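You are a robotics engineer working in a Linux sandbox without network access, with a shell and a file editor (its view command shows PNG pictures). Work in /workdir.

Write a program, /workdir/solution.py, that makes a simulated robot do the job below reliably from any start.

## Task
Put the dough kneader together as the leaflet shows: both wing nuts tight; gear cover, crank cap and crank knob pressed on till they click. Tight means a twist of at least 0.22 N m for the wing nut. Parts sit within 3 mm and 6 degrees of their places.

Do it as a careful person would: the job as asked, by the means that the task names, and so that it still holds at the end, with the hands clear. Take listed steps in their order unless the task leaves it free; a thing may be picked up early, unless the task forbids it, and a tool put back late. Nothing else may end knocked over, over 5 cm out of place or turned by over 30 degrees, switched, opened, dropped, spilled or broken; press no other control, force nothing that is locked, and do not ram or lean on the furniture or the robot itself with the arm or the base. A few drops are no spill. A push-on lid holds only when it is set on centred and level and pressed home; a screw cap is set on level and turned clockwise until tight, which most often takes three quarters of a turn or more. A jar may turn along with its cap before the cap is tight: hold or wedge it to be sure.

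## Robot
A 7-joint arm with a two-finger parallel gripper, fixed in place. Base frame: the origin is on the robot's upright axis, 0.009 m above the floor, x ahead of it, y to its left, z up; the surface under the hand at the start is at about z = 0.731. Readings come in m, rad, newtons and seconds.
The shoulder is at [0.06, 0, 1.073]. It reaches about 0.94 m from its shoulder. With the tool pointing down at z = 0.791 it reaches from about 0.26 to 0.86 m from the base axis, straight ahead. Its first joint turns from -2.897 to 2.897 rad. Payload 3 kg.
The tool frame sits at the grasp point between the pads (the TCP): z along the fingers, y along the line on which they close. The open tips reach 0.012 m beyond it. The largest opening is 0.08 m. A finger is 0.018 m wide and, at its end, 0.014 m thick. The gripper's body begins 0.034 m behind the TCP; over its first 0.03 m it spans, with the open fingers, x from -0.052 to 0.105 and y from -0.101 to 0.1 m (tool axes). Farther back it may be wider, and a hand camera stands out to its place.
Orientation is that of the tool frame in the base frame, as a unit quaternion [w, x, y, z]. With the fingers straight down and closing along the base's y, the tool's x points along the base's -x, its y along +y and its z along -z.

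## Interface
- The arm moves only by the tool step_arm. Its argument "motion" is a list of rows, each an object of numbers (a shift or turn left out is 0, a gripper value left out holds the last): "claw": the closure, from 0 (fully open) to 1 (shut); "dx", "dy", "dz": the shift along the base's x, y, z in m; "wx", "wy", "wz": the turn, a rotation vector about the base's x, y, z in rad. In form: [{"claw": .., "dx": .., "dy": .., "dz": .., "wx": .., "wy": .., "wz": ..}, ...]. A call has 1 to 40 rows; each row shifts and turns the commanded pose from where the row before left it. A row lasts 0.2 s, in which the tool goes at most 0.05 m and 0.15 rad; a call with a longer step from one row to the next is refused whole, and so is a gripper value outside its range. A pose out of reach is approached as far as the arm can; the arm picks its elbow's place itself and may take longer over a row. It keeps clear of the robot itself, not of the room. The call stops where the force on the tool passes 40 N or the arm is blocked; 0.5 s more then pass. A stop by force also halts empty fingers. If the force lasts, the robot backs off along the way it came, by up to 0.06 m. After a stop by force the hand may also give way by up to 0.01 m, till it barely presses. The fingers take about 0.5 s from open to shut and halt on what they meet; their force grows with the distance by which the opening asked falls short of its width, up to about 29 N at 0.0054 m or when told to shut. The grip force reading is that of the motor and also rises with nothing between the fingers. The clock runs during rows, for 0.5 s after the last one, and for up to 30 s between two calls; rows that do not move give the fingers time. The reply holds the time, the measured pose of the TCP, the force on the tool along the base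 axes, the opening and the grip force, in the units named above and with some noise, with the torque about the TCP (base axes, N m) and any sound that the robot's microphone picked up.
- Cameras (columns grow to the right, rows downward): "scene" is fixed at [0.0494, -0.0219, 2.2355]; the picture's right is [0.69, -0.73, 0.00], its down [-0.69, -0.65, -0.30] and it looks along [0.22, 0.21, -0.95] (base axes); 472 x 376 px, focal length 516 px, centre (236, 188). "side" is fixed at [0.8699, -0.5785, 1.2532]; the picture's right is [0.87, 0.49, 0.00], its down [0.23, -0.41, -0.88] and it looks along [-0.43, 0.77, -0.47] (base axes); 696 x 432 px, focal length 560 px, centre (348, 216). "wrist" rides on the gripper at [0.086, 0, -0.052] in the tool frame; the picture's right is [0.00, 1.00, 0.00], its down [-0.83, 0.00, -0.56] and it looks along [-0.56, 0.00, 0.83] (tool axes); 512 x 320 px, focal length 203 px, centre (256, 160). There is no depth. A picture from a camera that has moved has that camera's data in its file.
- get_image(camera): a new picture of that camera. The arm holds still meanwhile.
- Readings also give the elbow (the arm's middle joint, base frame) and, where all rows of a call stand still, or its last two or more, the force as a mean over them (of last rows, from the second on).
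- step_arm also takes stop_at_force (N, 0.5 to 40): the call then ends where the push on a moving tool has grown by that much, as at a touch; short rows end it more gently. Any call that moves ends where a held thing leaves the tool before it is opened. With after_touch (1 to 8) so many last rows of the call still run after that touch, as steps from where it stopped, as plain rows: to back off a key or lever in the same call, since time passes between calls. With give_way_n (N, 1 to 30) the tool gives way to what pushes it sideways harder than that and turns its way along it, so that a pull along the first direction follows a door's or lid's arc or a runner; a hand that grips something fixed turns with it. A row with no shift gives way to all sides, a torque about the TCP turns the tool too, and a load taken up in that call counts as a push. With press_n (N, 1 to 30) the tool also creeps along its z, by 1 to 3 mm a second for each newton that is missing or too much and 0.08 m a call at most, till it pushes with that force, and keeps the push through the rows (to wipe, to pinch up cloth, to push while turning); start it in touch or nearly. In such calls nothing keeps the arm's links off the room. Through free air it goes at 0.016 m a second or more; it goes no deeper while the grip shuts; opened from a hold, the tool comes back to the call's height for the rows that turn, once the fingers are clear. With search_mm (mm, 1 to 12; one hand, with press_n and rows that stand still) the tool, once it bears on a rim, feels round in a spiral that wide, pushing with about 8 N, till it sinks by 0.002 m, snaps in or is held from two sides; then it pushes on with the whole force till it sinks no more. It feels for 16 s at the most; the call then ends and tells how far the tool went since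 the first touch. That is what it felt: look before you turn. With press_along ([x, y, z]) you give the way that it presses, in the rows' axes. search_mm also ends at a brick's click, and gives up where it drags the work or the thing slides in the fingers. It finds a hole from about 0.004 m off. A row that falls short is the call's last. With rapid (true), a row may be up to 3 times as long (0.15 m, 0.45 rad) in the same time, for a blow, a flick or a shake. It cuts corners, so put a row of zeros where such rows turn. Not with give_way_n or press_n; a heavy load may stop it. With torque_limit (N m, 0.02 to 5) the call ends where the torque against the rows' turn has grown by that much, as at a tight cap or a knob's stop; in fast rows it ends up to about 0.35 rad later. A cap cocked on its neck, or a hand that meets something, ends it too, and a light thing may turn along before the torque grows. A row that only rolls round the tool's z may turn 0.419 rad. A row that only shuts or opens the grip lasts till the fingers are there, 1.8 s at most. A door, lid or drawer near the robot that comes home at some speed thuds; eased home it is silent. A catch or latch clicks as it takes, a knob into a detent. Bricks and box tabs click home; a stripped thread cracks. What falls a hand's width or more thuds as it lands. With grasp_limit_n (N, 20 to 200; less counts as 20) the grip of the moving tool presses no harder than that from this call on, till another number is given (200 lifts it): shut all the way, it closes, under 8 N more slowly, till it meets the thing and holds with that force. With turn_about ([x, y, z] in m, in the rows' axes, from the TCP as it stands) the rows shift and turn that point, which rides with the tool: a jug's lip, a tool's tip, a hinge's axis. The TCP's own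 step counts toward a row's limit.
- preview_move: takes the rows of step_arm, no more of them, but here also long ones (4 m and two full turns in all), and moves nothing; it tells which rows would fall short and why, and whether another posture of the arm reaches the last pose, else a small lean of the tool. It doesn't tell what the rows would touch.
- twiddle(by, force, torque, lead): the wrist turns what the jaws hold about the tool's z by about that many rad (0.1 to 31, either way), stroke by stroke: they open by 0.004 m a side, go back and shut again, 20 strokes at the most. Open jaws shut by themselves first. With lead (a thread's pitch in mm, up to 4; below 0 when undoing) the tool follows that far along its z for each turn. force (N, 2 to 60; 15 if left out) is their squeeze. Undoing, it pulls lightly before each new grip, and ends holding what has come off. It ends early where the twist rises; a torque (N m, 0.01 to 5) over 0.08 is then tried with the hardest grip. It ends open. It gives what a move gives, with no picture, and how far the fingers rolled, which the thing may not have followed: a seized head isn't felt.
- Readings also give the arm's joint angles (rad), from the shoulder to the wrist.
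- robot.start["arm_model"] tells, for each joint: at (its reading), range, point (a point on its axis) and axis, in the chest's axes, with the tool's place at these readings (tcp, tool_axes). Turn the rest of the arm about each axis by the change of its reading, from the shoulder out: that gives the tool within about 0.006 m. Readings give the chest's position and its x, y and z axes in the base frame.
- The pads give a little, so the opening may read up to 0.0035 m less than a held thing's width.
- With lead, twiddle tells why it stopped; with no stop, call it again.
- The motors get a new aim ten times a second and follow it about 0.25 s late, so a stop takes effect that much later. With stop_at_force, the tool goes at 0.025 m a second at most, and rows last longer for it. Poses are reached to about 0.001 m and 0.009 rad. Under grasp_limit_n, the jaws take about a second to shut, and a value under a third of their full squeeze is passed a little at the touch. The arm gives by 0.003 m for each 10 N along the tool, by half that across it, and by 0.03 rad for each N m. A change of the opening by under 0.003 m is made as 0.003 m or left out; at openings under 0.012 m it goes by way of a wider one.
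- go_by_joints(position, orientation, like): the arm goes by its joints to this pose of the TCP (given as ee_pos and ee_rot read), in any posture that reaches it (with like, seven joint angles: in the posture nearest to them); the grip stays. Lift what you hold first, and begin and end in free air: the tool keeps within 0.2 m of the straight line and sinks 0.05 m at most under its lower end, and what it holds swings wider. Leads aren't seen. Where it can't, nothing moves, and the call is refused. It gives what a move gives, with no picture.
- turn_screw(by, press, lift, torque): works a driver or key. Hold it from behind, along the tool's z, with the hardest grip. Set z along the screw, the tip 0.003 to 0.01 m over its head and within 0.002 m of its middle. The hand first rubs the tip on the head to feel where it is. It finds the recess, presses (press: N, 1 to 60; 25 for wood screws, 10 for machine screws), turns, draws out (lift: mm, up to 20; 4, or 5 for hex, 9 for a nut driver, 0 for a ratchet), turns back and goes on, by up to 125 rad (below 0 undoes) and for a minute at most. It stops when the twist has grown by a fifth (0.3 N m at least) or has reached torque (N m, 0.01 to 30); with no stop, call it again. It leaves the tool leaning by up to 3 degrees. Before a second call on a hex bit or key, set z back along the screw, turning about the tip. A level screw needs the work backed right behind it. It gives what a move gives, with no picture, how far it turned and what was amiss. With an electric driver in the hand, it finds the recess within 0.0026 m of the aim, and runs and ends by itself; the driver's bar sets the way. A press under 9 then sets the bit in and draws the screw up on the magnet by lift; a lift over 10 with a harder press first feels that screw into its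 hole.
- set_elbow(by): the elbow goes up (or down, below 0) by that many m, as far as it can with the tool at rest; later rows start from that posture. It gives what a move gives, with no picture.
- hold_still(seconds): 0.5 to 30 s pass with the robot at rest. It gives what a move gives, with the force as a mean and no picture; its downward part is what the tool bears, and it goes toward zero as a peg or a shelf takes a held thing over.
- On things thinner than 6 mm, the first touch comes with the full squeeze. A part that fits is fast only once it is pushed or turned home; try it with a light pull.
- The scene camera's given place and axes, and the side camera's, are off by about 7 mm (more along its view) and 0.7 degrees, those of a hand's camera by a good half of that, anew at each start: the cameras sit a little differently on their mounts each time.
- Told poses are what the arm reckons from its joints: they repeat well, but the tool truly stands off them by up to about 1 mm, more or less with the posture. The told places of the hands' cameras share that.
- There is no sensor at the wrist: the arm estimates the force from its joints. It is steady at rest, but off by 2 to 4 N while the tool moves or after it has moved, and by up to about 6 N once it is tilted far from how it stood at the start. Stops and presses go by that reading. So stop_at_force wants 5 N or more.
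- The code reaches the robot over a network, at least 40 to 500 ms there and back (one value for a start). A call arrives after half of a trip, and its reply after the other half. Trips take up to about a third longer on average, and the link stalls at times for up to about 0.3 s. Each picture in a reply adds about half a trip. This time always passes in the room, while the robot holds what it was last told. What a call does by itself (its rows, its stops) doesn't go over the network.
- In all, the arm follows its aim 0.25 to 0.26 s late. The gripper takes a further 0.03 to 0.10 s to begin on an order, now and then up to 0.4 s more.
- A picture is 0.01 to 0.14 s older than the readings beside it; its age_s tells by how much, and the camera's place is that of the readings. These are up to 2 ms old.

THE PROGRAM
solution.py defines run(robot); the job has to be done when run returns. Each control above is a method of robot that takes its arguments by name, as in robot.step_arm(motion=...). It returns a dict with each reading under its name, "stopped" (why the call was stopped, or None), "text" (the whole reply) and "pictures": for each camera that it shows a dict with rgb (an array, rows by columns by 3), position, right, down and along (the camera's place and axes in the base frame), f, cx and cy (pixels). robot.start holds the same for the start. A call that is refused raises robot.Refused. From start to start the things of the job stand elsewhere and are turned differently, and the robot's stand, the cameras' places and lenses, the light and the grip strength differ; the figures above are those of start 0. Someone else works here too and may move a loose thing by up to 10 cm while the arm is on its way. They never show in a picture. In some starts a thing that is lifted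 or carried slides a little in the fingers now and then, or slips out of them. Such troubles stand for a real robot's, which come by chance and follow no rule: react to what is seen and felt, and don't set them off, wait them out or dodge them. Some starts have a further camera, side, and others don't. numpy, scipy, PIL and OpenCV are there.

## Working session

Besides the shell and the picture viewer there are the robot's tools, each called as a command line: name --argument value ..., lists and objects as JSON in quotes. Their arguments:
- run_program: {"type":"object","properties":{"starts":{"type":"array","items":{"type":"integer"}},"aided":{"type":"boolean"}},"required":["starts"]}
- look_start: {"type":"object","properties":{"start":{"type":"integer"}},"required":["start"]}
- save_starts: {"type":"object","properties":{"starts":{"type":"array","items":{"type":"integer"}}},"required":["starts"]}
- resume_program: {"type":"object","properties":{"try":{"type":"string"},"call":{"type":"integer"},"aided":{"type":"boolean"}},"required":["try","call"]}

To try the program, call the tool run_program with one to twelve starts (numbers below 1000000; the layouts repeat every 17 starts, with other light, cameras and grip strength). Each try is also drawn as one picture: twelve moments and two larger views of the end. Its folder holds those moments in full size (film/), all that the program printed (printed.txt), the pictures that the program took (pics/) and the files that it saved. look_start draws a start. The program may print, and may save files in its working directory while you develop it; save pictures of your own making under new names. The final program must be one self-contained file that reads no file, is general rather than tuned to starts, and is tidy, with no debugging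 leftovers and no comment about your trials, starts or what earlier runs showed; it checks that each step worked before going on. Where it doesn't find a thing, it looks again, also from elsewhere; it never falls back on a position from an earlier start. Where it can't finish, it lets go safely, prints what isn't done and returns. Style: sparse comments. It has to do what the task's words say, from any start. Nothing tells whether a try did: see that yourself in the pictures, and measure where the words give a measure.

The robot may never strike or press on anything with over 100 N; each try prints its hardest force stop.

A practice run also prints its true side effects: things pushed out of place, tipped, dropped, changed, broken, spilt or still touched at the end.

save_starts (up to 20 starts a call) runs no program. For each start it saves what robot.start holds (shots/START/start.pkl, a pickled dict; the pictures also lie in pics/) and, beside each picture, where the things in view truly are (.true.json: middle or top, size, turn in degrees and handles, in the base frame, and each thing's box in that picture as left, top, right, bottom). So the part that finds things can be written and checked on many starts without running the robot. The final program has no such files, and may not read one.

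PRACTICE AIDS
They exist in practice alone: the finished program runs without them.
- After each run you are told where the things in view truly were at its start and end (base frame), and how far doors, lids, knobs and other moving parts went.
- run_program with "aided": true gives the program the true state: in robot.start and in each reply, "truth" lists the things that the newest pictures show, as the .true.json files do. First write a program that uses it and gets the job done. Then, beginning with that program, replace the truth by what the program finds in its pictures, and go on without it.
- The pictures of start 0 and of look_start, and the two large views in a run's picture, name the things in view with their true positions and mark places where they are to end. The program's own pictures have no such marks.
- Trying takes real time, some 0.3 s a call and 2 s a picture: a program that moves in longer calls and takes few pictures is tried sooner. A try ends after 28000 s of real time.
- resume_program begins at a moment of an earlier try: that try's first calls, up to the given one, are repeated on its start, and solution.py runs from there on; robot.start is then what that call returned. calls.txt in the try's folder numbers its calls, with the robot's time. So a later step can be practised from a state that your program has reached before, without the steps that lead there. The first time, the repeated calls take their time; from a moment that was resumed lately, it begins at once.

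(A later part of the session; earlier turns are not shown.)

run_program --starts '[172,173,174,175,176,177,178,179,180,181,182,183]'

```text
start 172: the program ran to its end; ended at 2001 s after 974 calls; force stops 0; side effects: none; picture: runs/065_start172/film.png
truly, at the start (base frame, m): kneader base middle [0.403, 0.407, 0.805], turned -40.0 degrees; kneader bowl middle [0.128, 0.721, 0.787], turned 144.0 degrees; drive shaft middle [0.241, 0.529, 0.807], turned -39.0 degrees; dough blade middle [-0.003, 0.589, 0.767], turned 158.0 degrees; pillar sleeve middle [0.323, 0.63, 0.795], turned -39.0 degrees; pillar sleeve middle [0.282, 0.579, 0.795], turned -39.0 degrees; kneader bridge middle [0.705, 0.157, 0.769], turned 51.0 degrees; post washer middle [0.48, 0.173, 0.751], turned -39.0 degrees; post washer middle [0.522, 0.138, 0.751], turned -39.0 degrees; brass bush middle [0.645, 0.193, 0.75], turned -39.0 degrees; large gear middle [0.726, 0.301, 0.751], turned -39.0 degrees; steel pinion middle [0.804, 0.372, 0.763], turned -171.0 degrees; kneader crank middle [0.416, 0.207, 0.748], turned 46.0 degrees; breaker rod middle [0.121, 0.485, 0.783], turned -39.0 degrees; water dripper middle [0.098, 0.421, 0.756], turned 68.0 degrees; wing nut middle [0.239, 0.375, 0.743], turned -35.0 degrees
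truly, at the end (base frame, m): kneader base middle [0.402, 0.406, 0.805], turned -40.0 degrees; kneader bowl middle [0.403, 0.407, 0.799], turned 99.0 degrees; drive shaft middle [0.403, 0.407, 0.829], turned -98.0 degrees; dough blade middle [0.409, 0.415, 0.793], turned 81.0 degrees; pillar sleeve middle [0.494, 0.328, 0.807], turned -44.0 degrees; pillar sleeve middle [0.311, 0.483, 0.807], turned -5.0 degrees; kneader bridge middle [0.403, 0.405, 0.874], turned -40.0 degrees; brass bush middle [0.403, 0.406, 0.867], turned 15.0 degrees; large gear middle [0.402, 0.407, 0.884], turned -41.0 degrees; steel pinion middle [0.428, 0.383, 0.896], turned -40.0 degrees; kneader crank middle [0.451, 0.363, 0.915], turned -39.0 degrees; breaker rod middle [0.36, 0.442, 0.843], turned -25.0 degrees; water dripper middle [0.461, 0.357, 0.873], turned -176.0 degrees; wing nut middle [0.494, 0.328, 0.878], turned -35.0 degrees; wing nut middle [0.31, 0.483, 0.878], turned 150.0 degrees; gear cover middle [0.411, 0.399, 0.883], turned -40.0 degrees
Setback: the part slipped out of the fingers.
The kneader is put together.

start 173: the program ran to its end; ended at 2063 s after 1073 calls; force stops 0; side effects: none; picture: runs/065_start173/film.png
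truly, at the start (base frame, m): kneader base middle [0.439, 0.463, 0.803], turned -48.0 degrees; kneader bowl middle [0.269, 0.769, 0.785], turned -50.0 degrees; drive shaft middle [0.302, 0.614, 0.805], turned -50.0 degrees; dough blade middle [0.11, 0.7, 0.765], turned -16.0 degrees; pillar sleeve middle [0.401, 0.697, 0.793], turned -50.0 degrees; pillar sleeve middle [0.352, 0.655, 0.793], turned -50.0 degrees; kneader bridge middle [0.691, 0.161, 0.767], turned 40.0 degrees; post washer middle [0.472, 0.22, 0.749], turned -50.0 degrees; post washer middle [0.507, 0.177, 0.749], turned -50.0 degrees; brass bush middle [0.638, 0.209, 0.748], turned -50.0 degrees; large gear middle [0.676, 0.281, 0.749], turned 173.0 degrees; steel pinion middle [0.528, 0.084, 0.761], turned -70.0 degrees; kneader crank middle [0.361, 0.339, 0.746], turned -38.0 degrees; breaker rod middle [0.176, 0.592, 0.781], turned -50.0 degrees; water dripper middle [0.236, 0.463, 0.754], turned 23.0 degrees; wing nut middle [0.303, 0.406, 0.741], turned 58.0 degrees
truly, at the end (base frame, m): kneader base middle [0.439, 0.462, 0.803], turned -48.0 degrees; kneader bowl middle [0.439, 0.463, 0.797], turned -76.0 degrees; drive shaft middle [0.439, 0.463, 0.827], turned -49.0 degrees; dough blade middle [0.442, 0.453, 0.791], turned -49.0 degrees; pillar sleeve middle [0.358, 0.551, 0.805], turned -46.0 degrees; pillar sleeve middle [0.519, 0.373, 0.805], turned -30.0 degrees; kneader bridge middle [0.439, 0.462, 0.872], turned -48.0 degrees; brass bush middle [0.439, 0.463, 0.865], turned -50.0 degrees; large gear middle [0.439, 0.463, 0.882], turned 130.0 degrees; steel pinion middle [0.461, 0.437, 0.894], turned -47.0 degrees; kneader crank middle [0.482, 0.414, 0.913], turned -47.0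 degrees; breaker rod middle [0.401, 0.504, 0.841], turned -33.0 degrees; water dripper middle [0.489, 0.407, 0.871], turned 106.0 degrees; wing nut middle [0.519, 0.373, 0.876], turned 132.0 degrees; wing nut middle [0.358, 0.551, 0.876], turned -41.0 degrees; gear cover middle [0.446, 0.454, 0.881], turned -48.0 degrees
Setback: the part slipped out of the fingers.
Setback: the part slipped out of the fingers.
Setback: the part slipped out of the fingers.
The kneader is put together.

start 174: the program ran to its end; ended at 1915 s after 995 calls; force stops 0; side effects: none; picture: runs/065_start174/film.png
truly, at the start (base frame, m): kneader base middle [0.506, 0.173, 0.814], turned -59.0 degrees; kneader bowl middle [0.349, 0.558, 0.796], turned -122.0 degrees; drive shaft middle [0.382, 0.343, 0.816], turned -57.0 degrees; dough blade middle [0.227, 0.413, 0.776], turned -141.0 degrees; pillar sleeve middle [0.491, 0.414, 0.803], turned -57.0 degrees; pillar sleeve middle [0.436, 0.379, 0.803], turned -57.0 degrees; kneader bridge middle [0.71, -0.153, 0.777], turned 33.0 degrees; post washer middle [0.5, -0.069, 0.76], turned -57.0 degrees; post washer middle [0.53, -0.115, 0.76], turned -57.0 degrees; brass bush middle [0.664, -0.099, 0.759], turned -57.0 degrees; large gear middle [0.559, -0.06, 0.76], turned 55.0 degrees; steel pinion middle [0.428, -0.032, 0.771], turned -106.0 degrees; kneader crank middle [0.665, 0.008, 0.764], turned -57.0 degrees; breaker rod middle [0.254, 0.338, 0.791], turned -57.0 degrees; water dripper middle [0.38, 0.075, 0.765], turned 105.0 degrees; wing nut middle [0.623, -0.13, 0.76], turned -19.0 degrees
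truly, at the end (base frame, m): kneader base middle [0.506, 0.172, 0.814], turned -60.0 degrees; kneader bowl middle [0.507, 0.172, 0.808], turned 132.0 degrees; drive shaft middle [0.507, 0.172, 0.838], turned -125.0 degrees; dough blade middle [0.499, 0.178, 0.802], turned 177.0 degrees; pillar sleeve middle [0.446, 0.276, 0.815], turned -48.0 degrees; pillar sleeve middle [0.567, 0.068, 0.815], turned -49.0 degrees; kneader bridge middle [0.506, 0.172, 0.882], turned -60.0 degrees; post washer middle [0.446, 0.276, 0.876], turned 39.0 degrees; post washer middle [0.566, 0.069, 0.876], turned -156.0 degrees; brass bush middle [0.507, 0.172, 0.876], turned -18.0 degrees; large gear middle [0.507, 0.172, 0.893], turned 53.0 degrees; steel pinion middle [0.523, 0.143, 0.904], turned -60.0 degrees; kneader crank middle [0.538, 0.116, 0.924], turned -59.0 degrees; breaker rod middle [0.479, 0.221, 0.851], turned -38.0 degrees; water dripper middle [0.545, 0.107, 0.882], turned 5.0 degrees; wing nut middle [0.566, 0.069, 0.886], turned 123.0 degrees
The kneader is put together.

start 175: the program ran to its end; ended at 1790 s after 941 calls; force stops 0; side effects: none; picture: runs/065_start175/film.png
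truly, at the start (base frame, m): kneader base middle [0.38, 0.414, 0.818], turned -32.0 degrees; kneader bowl middle [0.118, 0.646, 0.8], turned -32.0 degrees; drive shaft middle [0.198, 0.509, 0.82], turned -32.0 degrees; dough blade middle [-0.02, 0.497, 0.78], turned -117.0 degrees; pillar sleeve middle [0.266, 0.619, 0.807], turned -32.0 degrees; pillar sleeve middle [0.232, 0.564, 0.807], turned -32.0 degrees; kneader bridge middle [0.707, 0.2, 0.781], turned 58.0 degrees; post washer middle [0.481, 0.187, 0.764], turned -32.0 degrees; post washer middle [0.528, 0.158, 0.764], turned -32.0 degrees; brass bush middle [0.642, 0.229, 0.763], turned -32.0 degrees; large gear middle [0.8, 0.427, 0.756], turned 179.0 degrees; steel pinion middle [0.611, 0.156, 0.783], turned 136.0 degrees; kneader crank middle [0.61, 0.331, 0.768], turned 148.0 degrees; breaker rod middle [0.085, 0.449, 0.795], turned -32.0 degrees; water dripper middle [0.217, 0.372, 0.769], turned 156.0 degrees; wing nut middle [0.412, 0.23, 0.756], turned 108.0 degrees
truly, at the end (base frame, m): kneader base middle [0.38, 0.413, 0.818], turned -32.0 degrees; kneader bowl middle [0.38, 0.415, 0.812], turned -77.0 degrees; drive shaft middle [0.38, 0.414, 0.842], turned -90.0 degrees; dough blade middle [0.37, 0.414, 0.806], turned -152.0 degrees; pillar sleeve middle [0.482, 0.351, 0.819], turned -25.0 degrees; pillar sleeve middle [0.278, 0.476, 0.819], turned -8.0 degrees; kneader bridge middle [0.38, 0.414, 0.886], turned -32.0 degrees; post washer middle [0.277, 0.477, 0.88], turned 43.0 degrees; post washer middle [0.482, 0.351, 0.88], turned 57.0 degrees; brass bush middle [0.38, 0.414, 0.881], turned -41.0 degrees; large gear middle [0.38, 0.414, 0.898], turned -147.0 degrees; steel pinion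 middle [0.408, 0.396, 0.908], turned 148.0 degrees; kneader crank middle [0.435, 0.38, 0.928], turned -30.0 degrees; breaker rod middle [0.332, 0.444, 0.855], turned -5.0 degrees; water dripper middle [0.445, 0.375, 0.886], turned -92.0 degrees; wing nut middle [0.278, 0.476, 0.89], turned 154.0 degrees
The kneader is put together.

start 176: the program ran to its end; ended at 2159 s after 984 calls; force stops 0; side effects: none; picture: runs/065_start176/film.png
truly, at the start (base frame, m): kneader base middle [0.523, 0.383, 0.816], turned -55.0 degrees; kneader bowl middle [0.381, 0.764, 0.798], turned -132.0 degrees; drive shaft middle [0.42, 0.547, 0.818], turned -56.0 degrees; dough blade middle [0.188, 0.694, 0.774], turned 59.0 degrees; pillar sleeve middle [0.528, 0.619, 0.805], turned -56.0 degrees; pillar sleeve middle [0.474, 0.583, 0.805], turned -56.0 degrees; kneader bridge middle [0.754, 0.055, 0.779], turned 34.0 degrees; post washer middle [0.543, 0.137, 0.761], turned -56.0 degrees; post washer middle [0.574, 0.091, 0.761], turned -56.0 degrees; brass bush middle [0.707, 0.107, 0.76], turned -56.0 degrees; large gear middle [0.904, 0.219, 0.753], turned 140.0 degrees; steel pinion middle [0.758, 0.148, 0.781], turned -56.0 degrees; kneader crank middle [0.448, 0.233, 0.758], turned 163.0 degrees; breaker rod middle [0.293, 0.541, 0.793], turned -56.0 degrees; water dripper middle [0.379, 0.352, 0.767], turned 151.0 degrees; wing nut middle [0.813, -0.046, 0.754], turned 173.0 degrees
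truly, at the end (base frame, m): kneader base middle [0.522, 0.383, 0.816], turned -55.0 degrees; kneader bowl middle [0.523, 0.384, 0.81], turned -159.0 degrees; drive shaft middle [0.523, 0.384, 0.84], turned -55.0 degrees; dough blade middle [0.531, 0.39, 0.803], turned 64.0 degrees; pillar sleeve middle [0.454, 0.482, 0.817], turned -45.0 degrees; pillar sleeve middle [0.591, 0.285, 0.817], turned -89.0 degrees; kneader bridge middle [0.522, 0.383, 0.884], turned -55.0 degrees; brass bush middle [0.523, 0.384, 0.877], turned -53.0 degrees; large gear middle [0.523, 0.384, 0.894], turned 125.0 degrees; steel pinion middle [0.541, 0.356, 0.906], turned -54.0 degrees; kneader crank middle [0.559, 0.33, 0.925], turned -55.0 degrees; breaker rod middle [0.491, 0.429, 0.853], turned -38.0 degrees; water dripper middle [0.567, 0.322, 0.884], turned -89.0 degrees; wing nut middle [0.591, 0.285, 0.888], turned -49.0 degrees; wing nut middle [0.454, 0.482, 0.888], turned 128.0 degrees; gear cover middle [0.528, 0.375, 0.893], turned -55.0 degrees
The kneader is put together.

start 177: the program ran to its end; ended at 1873 s after 945 calls; force stops 0; side effects: none; picture: runs/065_start177/film.png
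truly, at the start (base frame, m): kneader base middle [0.429, -0.207, 0.809], turned -102.0 degrees; kneader bowl middle [0.598, 0.164, 0.791], turned 67.0 degrees; drive shaft middle [0.47, -0.007, 0.811], turned -103.0 degrees; dough blade middle [0.382, 0.185, 0.771], turned 13.0 degrees; pillar sleeve middle [0.597, -0.036, 0.798], turned -103.0 degrees; pillar sleeve middle [0.533, -0.021, 0.798], turned -103.0 degrees; kneader bridge middle [0.341, -0.588, 0.772], turned -13.0 degrees; post washer middle [0.256, -0.378, 0.755], turned -103.0 degrees; post washer middle [0.244, -0.432, 0.755], turned -103.0 degrees; brass bush middle [0.347, -0.517, 0.754], turned -103.0 degrees; large gear middle [0.48, -0.543, 0.755], turned -103.0 degrees; steel pinion middle [0.635, -0.558, 0.766], turned 69.0 degrees; kneader crank middle [0.61, -0.612, 0.751], turned -12.0 degrees; breaker rod middle [0.378, 0.081, 0.786], turned -103.0 degrees; water dripper middle [0.292, 0.037, 0.76], turned 174.0 degrees; wing nut middle [0.28, -0.169, 0.747], turned -178.0 degrees
truly, at the end (base frame, m): kneader base middle [0.428, -0.207, 0.809], turned -102.0 degrees; kneader bowl middle [0.427, -0.206, 0.803], turned 96.0 degrees; drive shaft middle [0.427, -0.207, 0.833], turned -164.0 degrees; dough blade middle [0.437, -0.209, 0.797], turned 17.0 degrees; pillar sleeve middle [0.402, -0.324, 0.81], turned 169.0 degrees; pillar sleeve middle [0.454, -0.09, 0.81], turned -70.0 degrees; kneader bridge middle [0.427, -0.207, 0.877], turned -103.0 degrees; post washer middle [0.454, -0.089, 0.872], turned -15.0 degrees; post washer middle [0.402, -0.324, 0.872], turned -162.0 degrees; brass bush middle [0.428, -0.208, 0.871], turned -27.0 degrees; large gear middle [0.428,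 -0.207, 0.888], turned -103.0 degrees; steel pinion middle [0.42, -0.24, 0.9], turned 77.0 degrees; kneader crank middle [0.413, -0.271, 0.919], turned -103.0 degrees; breaker rod middle [0.439, -0.154, 0.846], turned -79.0 degrees; water dripper middle [0.411, -0.281, 0.877], turned 22.0 degrees; wing nut middle [0.402, -0.324, 0.882], turned -98.0 degrees
The kneader is put together.

start 178: the program ran to its end; ended at 2046 s after 1024 calls; force stops 0; side effects: none; picture: runs/065_start178/film.png
truly, at the start (base frame, m): kneader base middle [0.377, 0.405, 0.813], turned -39.0 degrees; kneader bowl middle [0.157, 0.677, 0.795], turned -41.0 degrees; drive shaft middle [0.214, 0.529, 0.815], turned -41.0 degrees; dough blade middle [0.022, 0.529, 0.774], turned -129.0 degrees; pillar sleeve middle [0.299, 0.628, 0.802], turned -41.0 degrees; pillar sleeve middle [0.256, 0.578, 0.802], turned -41.0 degrees; kneader bridge middle [0.668, 0.145, 0.776], turned 49.0 degrees; post washer middle [0.443, 0.167, 0.758], turned -41.0 degrees; post washer middle [0.485, 0.131, 0.758], turned -41.0 degrees; brass bush middle [0.609, 0.183, 0.757], turned -41.0 degrees; large gear middle [0.781, 0.447, 0.75], turned 16.0 degrees; steel pinion middle [0.378, 0.147, 0.77], turned 147.0 degrees; kneader crank middle [0.58, 0.287, 0.763], turned -41.0 degrees; breaker rod middle [0.093, 0.488, 0.79], turned -41.0 degrees; water dripper middle [0.347, 0.236, 0.764], turned 165.0 degrees; wing nut middle [0.523, 0.108, 0.759], turned 103.0 degrees
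truly, at the end (base frame, m): kneader base middle [0.376, 0.404, 0.813], turned -40.0 degrees; kneader bowl middle [0.377, 0.404, 0.807], turned -83.0 degrees; drive shaft middle [0.377, 0.404, 0.837], turned -103.0 degrees; dough blade middle [0.367, 0.406, 0.8], turned -163.0 degrees; pillar sleeve middle [0.469, 0.326, 0.814], turned -44.0 degrees; pillar sleeve middle [0.285, 0.481, 0.814], turned -11.0 degrees; kneader bridge middle [0.377, 0.403, 0.881], turned -40.0 degrees; post washer middle [0.468, 0.326, 0.875], turned -135.0 degrees; post washer middle [0.284, 0.481, 0.875], turned 54.0 degrees; brass bush middle [0.377, 0.403, 0.874], turned -45.0 degrees; large gear middle [0.377, 0.404, 0.891], turned 140.0 degrees; steel pinion middle [0.402, 0.382, 0.903], turned -40.0 degrees; kneader crank middle [0.427, 0.362, 0.922], turned -39.0 degrees; breaker rod middle [0.334, 0.44, 0.85], turned -26.0 degrees; water dripper middle [0.435, 0.356, 0.881], turned -126.0 degrees; wing nut middle [0.284, 0.481, 0.885], turned 143.0 degrees
Setback: the fingers missed the part.
The kneader is put together.

start 179: the program ran to its end; ended at 1981 s after 1001 calls; force stops 0; side effects: none; picture: runs/065_start179/film.png
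truly, at the start (base frame, m): kneader base middle [0.412, 0.492, 0.81], turned -45.0 degrees; kneader bowl middle [0.21, 0.778, 0.792], turned -45.0 degrees; drive shaft middle [0.256, 0.626, 0.811], turned -45.0 degrees; dough blade middle [0.173, 0.499, 0.77], turned 26.0 degrees; pillar sleeve middle [0.348, 0.718, 0.799], turned -45.0 degrees; pillar sleeve middle [0.302, 0.672, 0.799], turned -45.0 degrees; kneader bridge middle [0.681, 0.209, 0.773], turned 45.0 degrees; post washer middle [0.458, 0.248, 0.755], turned -45.0 degrees; post washer middle [0.497, 0.209, 0.755], turned -45.0 degrees; brass bush middle [0.624, 0.252, 0.754], turned -45.0 degrees; large gear middle [0.811, 0.45, 0.747], turned 124.0 degrees; steel pinion middle [0.511, 0.154, 0.775], turned -172.0 degrees; kneader crank middle [0.689, 0.079, 0.752], turned 85.0 degrees; breaker rod middle [0.132, 0.594, 0.787], turned -45.0 degrees; water dripper middle [0.01, 0.724, 0.76], turned 40.0 degrees; wing nut middle [0.275, 0.455, 0.747], turned -61.0 degrees
truly, at the end (base frame, m): kneader base middle [0.411, 0.491, 0.81], turned -45.0 degrees; kneader bowl middle [0.412, 0.493, 0.804], turned -55.0 degrees; drive shaft middle [0.412, 0.493, 0.833], turned -46.0 degrees; dough blade middle [0.415, 0.483, 0.797], turned -45.0 degrees; pillar sleeve middle [0.327, 0.576, 0.811], turned -42.0 degrees; pillar sleeve middle [0.497, 0.407, 0.811], turned -21.0 degrees; kneader bridge middle [0.411, 0.491, 0.878], turned -45.0 degrees; post washer middle [0.327, 0.576, 0.872], turned 41.0 degrees; post washer middle [0.497, 0.407, 0.872], turned 59.0 degrees; brass bush middle [0.412, 0.492, 0.871], turned -110.0 degrees; large gear middle [0.412, 0.493, 0.888], turned -47.0 degrees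; steel pinion middle [0.435, 0.467, 0.9], turned -43.0 degrees; kneader crank middle [0.457, 0.446, 0.919], turned -43.0 degrees; breaker rod middle [0.372, 0.531, 0.847], turned -28.0 degrees; water dripper middle [0.465, 0.438, 0.877], turned 64.0 degrees; wing nut middle [0.496, 0.407, 0.882], turned 147.0 degrees
The kneader is put together.

start 180: the program ran to its end; ended at 1890 s after 969 calls; force stops 0; side effects: none; picture: runs/065_start180/film.png
truly, at the start (base frame, m): kneader base middle [0.441, 0.371, 0.812], turned -42.0 degrees; kneader bowl middle [0.214, 0.65, 0.794], turned -42.0 degrees; drive shaft middle [0.269, 0.501, 0.814], turned -42.0 degrees; dough blade middle [0.051, 0.574, 0.774], turned -30.0 degrees; pillar sleeve middle [0.355, 0.598, 0.801], turned -42.0 degrees; pillar sleeve middle [0.312, 0.549, 0.801], turned -42.0 degrees; kneader bridge middle [0.716, 0.109, 0.775], turned 48.0 degrees; post washer middle [0.492, 0.135, 0.757], turned -42.0 degrees; post washer middle [0.533, 0.098, 0.757], turned -42.0 degrees; brass bush middle [0.657, 0.148, 0.757], turned -42.0 degrees; large gear middle [0.81, 0.36, 0.75], turned -19.0 degrees; steel pinion middle [0.732, 0.218, 0.777], turned -57.0 degrees; kneader crank middle [0.561, 0.163, 0.762], turned -52.0 degrees; breaker rod middle [0.147, 0.462, 0.789], turned -42.0 degrees; water dripper middle [0.233, 0.359, 0.763], turned 111.0 degrees; wing nut middle [0.309, 0.302, 0.75], turned -31.0 degrees
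truly, at the end (base frame, m): kneader base middle [0.441, 0.371, 0.812], turned -42.0 degrees; kneader bowl middle [0.441, 0.372, 0.806], turned -79.0 degrees; drive shaft middle [0.442, 0.372, 0.836], turned -102.0 degrees; dough blade middle [0.445, 0.362, 0.8], turned -42.0 degrees; pillar sleeve middle [0.353, 0.452, 0.813], turned -32.0 degrees; pillar sleeve middle [0.53, 0.29, 0.813], turned -30.0 degrees; kneader bridge middle [0.442, 0.371, 0.88], turned -42.0 degrees; post washer middle [0.353, 0.452, 0.874], turned 51.0 degrees; post washer middle [0.53, 0.29, 0.874], turned -130.0 degrees; brass bush middle [0.442, 0.371, 0.874], turned 24.0 degrees; large gear middle [0.442, 0.371, 0.891], turned 138.0 degrees; steel pinion middle [0.467, 0.348, 0.902], turned -42.0 degrees; kneader crank middle [0.49, 0.327, 0.922], turned -42.0 degrees; breaker rod middle [0.401, 0.408, 0.849], turned -17.0 degrees; water dripper middle [0.498, 0.32, 0.88], turned 154.0 degrees; wing nut middle [0.352, 0.451, 0.884], turned -40.0 degrees
The kneader is put together.

start 181: the program ran to its end; ended at 2055 s after 1096 calls; force stops 0; side effects: none; picture: runs/065_start181/film.png
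truly, at the start (base frame, m): kneader base middle [0.3, 0.374, 0.805], turned -39.0 degrees; kneader bowl middle [0.048, 0.7, 0.787], turned 65.0 degrees; drive shaft middle [0.15, 0.51, 0.806], turned -41.0 degrees; dough blade middle [-0.119, 0.582, 0.763], turned 103.0 degrees; pillar sleeve middle [0.235, 0.608, 0.794], turned -41.0 degrees; pillar sleeve middle [0.192, 0.559, 0.794], turned -41.0 degrees; kneader bridge middle [0.602, 0.124, 0.768], turned 49.0 degrees; post washer middle [0.378, 0.147, 0.75], turned -41.0 degrees; post washer middle [0.419, 0.111, 0.75], turned -41.0 degrees; brass bush middle [0.543, 0.162, 0.749], turned -41.0 degrees; large gear middle [0.608, 0.249, 0.75], turned -60.0 degrees; steel pinion middle [0.441, 0.058, 0.77], turned 19.0 degrees; kneader crank middle [0.236, 0.23, 0.747], turned -177.0 degrees; breaker rod middle [0.029, 0.469, 0.782], turned -41.0 degrees; water dripper middle [0.177, 0.278, 0.755], turned -40.0 degrees; wing nut middle [0.71, 0.468, 0.743], turned -120.0 degrees
truly, at the end (base frame, m): kneader base middle [0.299, 0.374, 0.805], turned -39.0 degrees; kneader bowl middle [0.299, 0.375, 0.799], turned 116.0 degrees; drive shaft middle [0.299, 0.374, 0.828], turned -41.0 degrees; dough blade middle [0.305, 0.383, 0.792], turned 81.0 degrees; pillar sleeve middle [0.206, 0.449, 0.806], turned -35.0 degrees; pillar sleeve middle [0.393, 0.298, 0.806], turned -74.0 degrees; kneader bridge middle [0.3, 0.374, 0.873], turned -39.0 degrees; post washer middle [0.207, 0.449, 0.867], turned 42.0 degrees; post washer middle [0.393, 0.299, 0.867], turned 13.0 degrees; brass bush middle [0.3, 0.374, 0.866], turned -93.0 degrees; large gear middle [0.299, 0.374, 0.883], turned -40.0 degrees; steel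 pinion middle [0.326, 0.353, 0.895], turned 141.0 degrees; kneader crank middle [0.35, 0.333, 0.914], turned -39.0 degrees; breaker rod middle [0.257, 0.41, 0.842], turned -26.0 degrees; water dripper middle [0.359, 0.327, 0.872], turned 56.0 degrees; wing nut middle [0.393, 0.298, 0.877], turned -28.0 degrees
Setback: the part slipped out of the fingers.
Setback: the part slipped out of the fingers.
Setback: the part slipped out of the fingers.
The kneader is put together.

start 182: the program ran to its end; ended at 1997 s after 1047 calls; force stops 0; side effects: none; picture: runs/065_start182/film.png
truly, at the start (base frame, m): kneader base middle [0.42, 0.449, 0.813], turned -40.0 degrees; kneader bowl middle [0.155, 0.764, 0.795], turned 22.0 degrees; drive shaft middle [0.252, 0.568, 0.815], turned -40.0 degrees; dough blade middle [0.009, 0.575, 0.774], turned -25.0 degrees; pillar sleeve middle [0.335, 0.668, 0.803], turned -40.0 degrees; pillar sleeve middle [0.294, 0.618, 0.803], turned -40.0 degrees; kneader bridge middle [0.714, 0.192, 0.777], turned 50.0 degrees; post washer middle [0.488, 0.21, 0.759], turned -40.0 degrees; post washer middle [0.531, 0.175, 0.759], turned -40.0 degrees; brass bush middle [0.653, 0.229, 0.758], turned -40.0 degrees; large gear middle [0.842, 0.164, 0.751], turned 44.0 degrees; steel pinion middle [0.648, 0.318, 0.779], turned -180.0 degrees; kneader crank middle [0.419, 0.261, 0.756], turned -68.0 degrees; breaker rod middle [0.132, 0.525, 0.791], turned -40.0 degrees; water dripper middle [0.185, 0.472, 0.772], turned 64.0 degrees; wing nut middle [0.27, 0.381, 0.751], turned -169.0 degrees
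truly, at the end (base frame, m): kneader base middle [0.419, 0.448, 0.813], turned -40.0 degrees; kneader bowl middle [0.42, 0.449, 0.807], turned -13.0 degrees; drive shaft middle [0.419, 0.448, 0.837], turned -102.0 degrees; dough blade middle [0.423, 0.439, 0.801], turned -42.0 degrees; pillar sleeve middle [0.327, 0.525, 0.815], turned -36.0 degrees; pillar sleeve middle [0.511, 0.372, 0.815], turned -17.0 degrees; kneader bridge middle [0.419, 0.448, 0.882], turned -40.0 degrees; post washer middle [0.327, 0.525, 0.876], turned 62.0 degrees; post washer middle [0.511, 0.371, 0.876], turned 45.0 degrees; brass bush middle [0.42, 0.448, 0.876], turned -37.0 degrees; large gear middle [0.419, 0.448, 0.893], turned 139.0 degrees; steel pinion middle [0.445, 0.426, 0.904], turned -39.0 degrees; kneader crank middle [0.469, 0.406, 0.923], turned -39.0 degrees; breaker rod middle [0.376, 0.484, 0.851], turned -15.0 degrees; water dripper middle [0.478, 0.4, 0.881], turned 33.0 degrees; wing nut middle [0.327, 0.525, 0.886], turned -39.0 degrees
Setback: the part slipped out of the fingers.
Setback: the part slipped out of the fingers.
The kneader is put together.

start 183: the program ran to its end; ended at 2212 s after 1142 calls; force stops 0; side effects: none; picture: runs/065_start183/film.png
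truly, at the start (base frame, m): kneader base middle [0.418, 0.505, 0.818], turned -34.0 degrees; kneader bowl middle [0.116, 0.786, 0.8], turned 43.0 degrees; drive shaft middle [0.239, 0.606, 0.82], turned -34.0 degrees; dough blade middle [0.192, 0.46, 0.775], turned -10.0 degrees; pillar sleeve middle [0.311, 0.714, 0.807], turned -34.0 degrees; pillar sleeve middle [0.275, 0.66, 0.807], turned -34.0 degrees; kneader bridge middle [0.738, 0.281, 0.781], turned 56.0 degrees; post washer middle [0.512, 0.275, 0.763], turned -34.0 degrees; post washer middle [0.557, 0.245, 0.763], turned -34.0 degrees; brass bush middle [0.674, 0.312, 0.763], turned -34.0 degrees; large gear middle [0.729, 0.402, 0.764], turned -116.0 degrees; steel pinion middle [0.769, 0.536, 0.775], turned 71.0 degrees; kneader crank middle [0.635, 0.249, 0.768], turned -124.0 degrees; breaker rod middle [0.124, 0.55, 0.795], turned -34.0 degrees; water dripper middle [0.424, 0.338, 0.769], turned 71.0 degrees; wing nut middle [0.286, 0.436, 0.756], turned 84.0 degrees
truly, at the end (base frame, m): kneader base middle [0.418, 0.505, 0.818], turned -34.0 degrees; kneader bowl middle [0.418, 0.506, 0.812], turned 12.0 degrees; drive shaft middle [0.418, 0.506, 0.842], turned -94.0 degrees; dough blade middle [0.423, 0.496, 0.806], turned -37.0 degrees; pillar sleeve middle [0.318, 0.571, 0.819], turned -30.0 degrees; pillar sleeve middle [0.518, 0.438, 0.819], turned -21.0 degrees; kneader bridge middle [0.418, 0.505, 0.886], turned -34.0 degrees; post washer middle [0.318, 0.572, 0.88], turned 52.0 degrees; post washer middle [0.518, 0.438, 0.88], turned 55.0 degrees; brass bush middle [0.418, 0.505, 0.88], turned -24.0 degrees; large gear middle [0.418, 0.506, 0.897], turned 145.0 degrees; steel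 pinion middle [0.446, 0.486, 0.908], turned -34.0 degrees; kneader crank middle [0.472, 0.469, 0.928], turned -34.0 degrees; breaker rod middle [0.372, 0.536, 0.855], turned -14.0 degrees; water dripper middle [0.481, 0.463, 0.886], turned 139.0 degrees; wing nut middle [0.318, 0.571, 0.89], turned -33.0 degrees
The kneader is put together.
```

```bash
cd /workdir && python3 - <<'E'
import cv2,glob,numpy as np
T=[]
for s in range(172,184):
    fs=sorted(glob.glob(f'runs/065_start{s}/pics/*_wrist.png'),key=lambda f:int(f.split('/')[-1].split('_')[0]))
    im=cv2.imread(fs[-2]);cv2.putText(im,f'{s} ({len(fs)})',(3,18),0,0.6,(0,255,255),2);T.append(im)
cv2.imwrite('tmp/w.png',np.vstack([np.hstack(T[i:i+3]) for i in range(0,12,3)]))
E
cmp solution.py runs/065_start183/solution.py && echo same; cat runs/065_start181/printed.txt | cut -c1-300
```

```text
same
Setback: the part slipped out of the fingers.
Setback: the part slipped out of the fingers.
Setback: the part slipped out of the fingers.
The kneader is put together.
```

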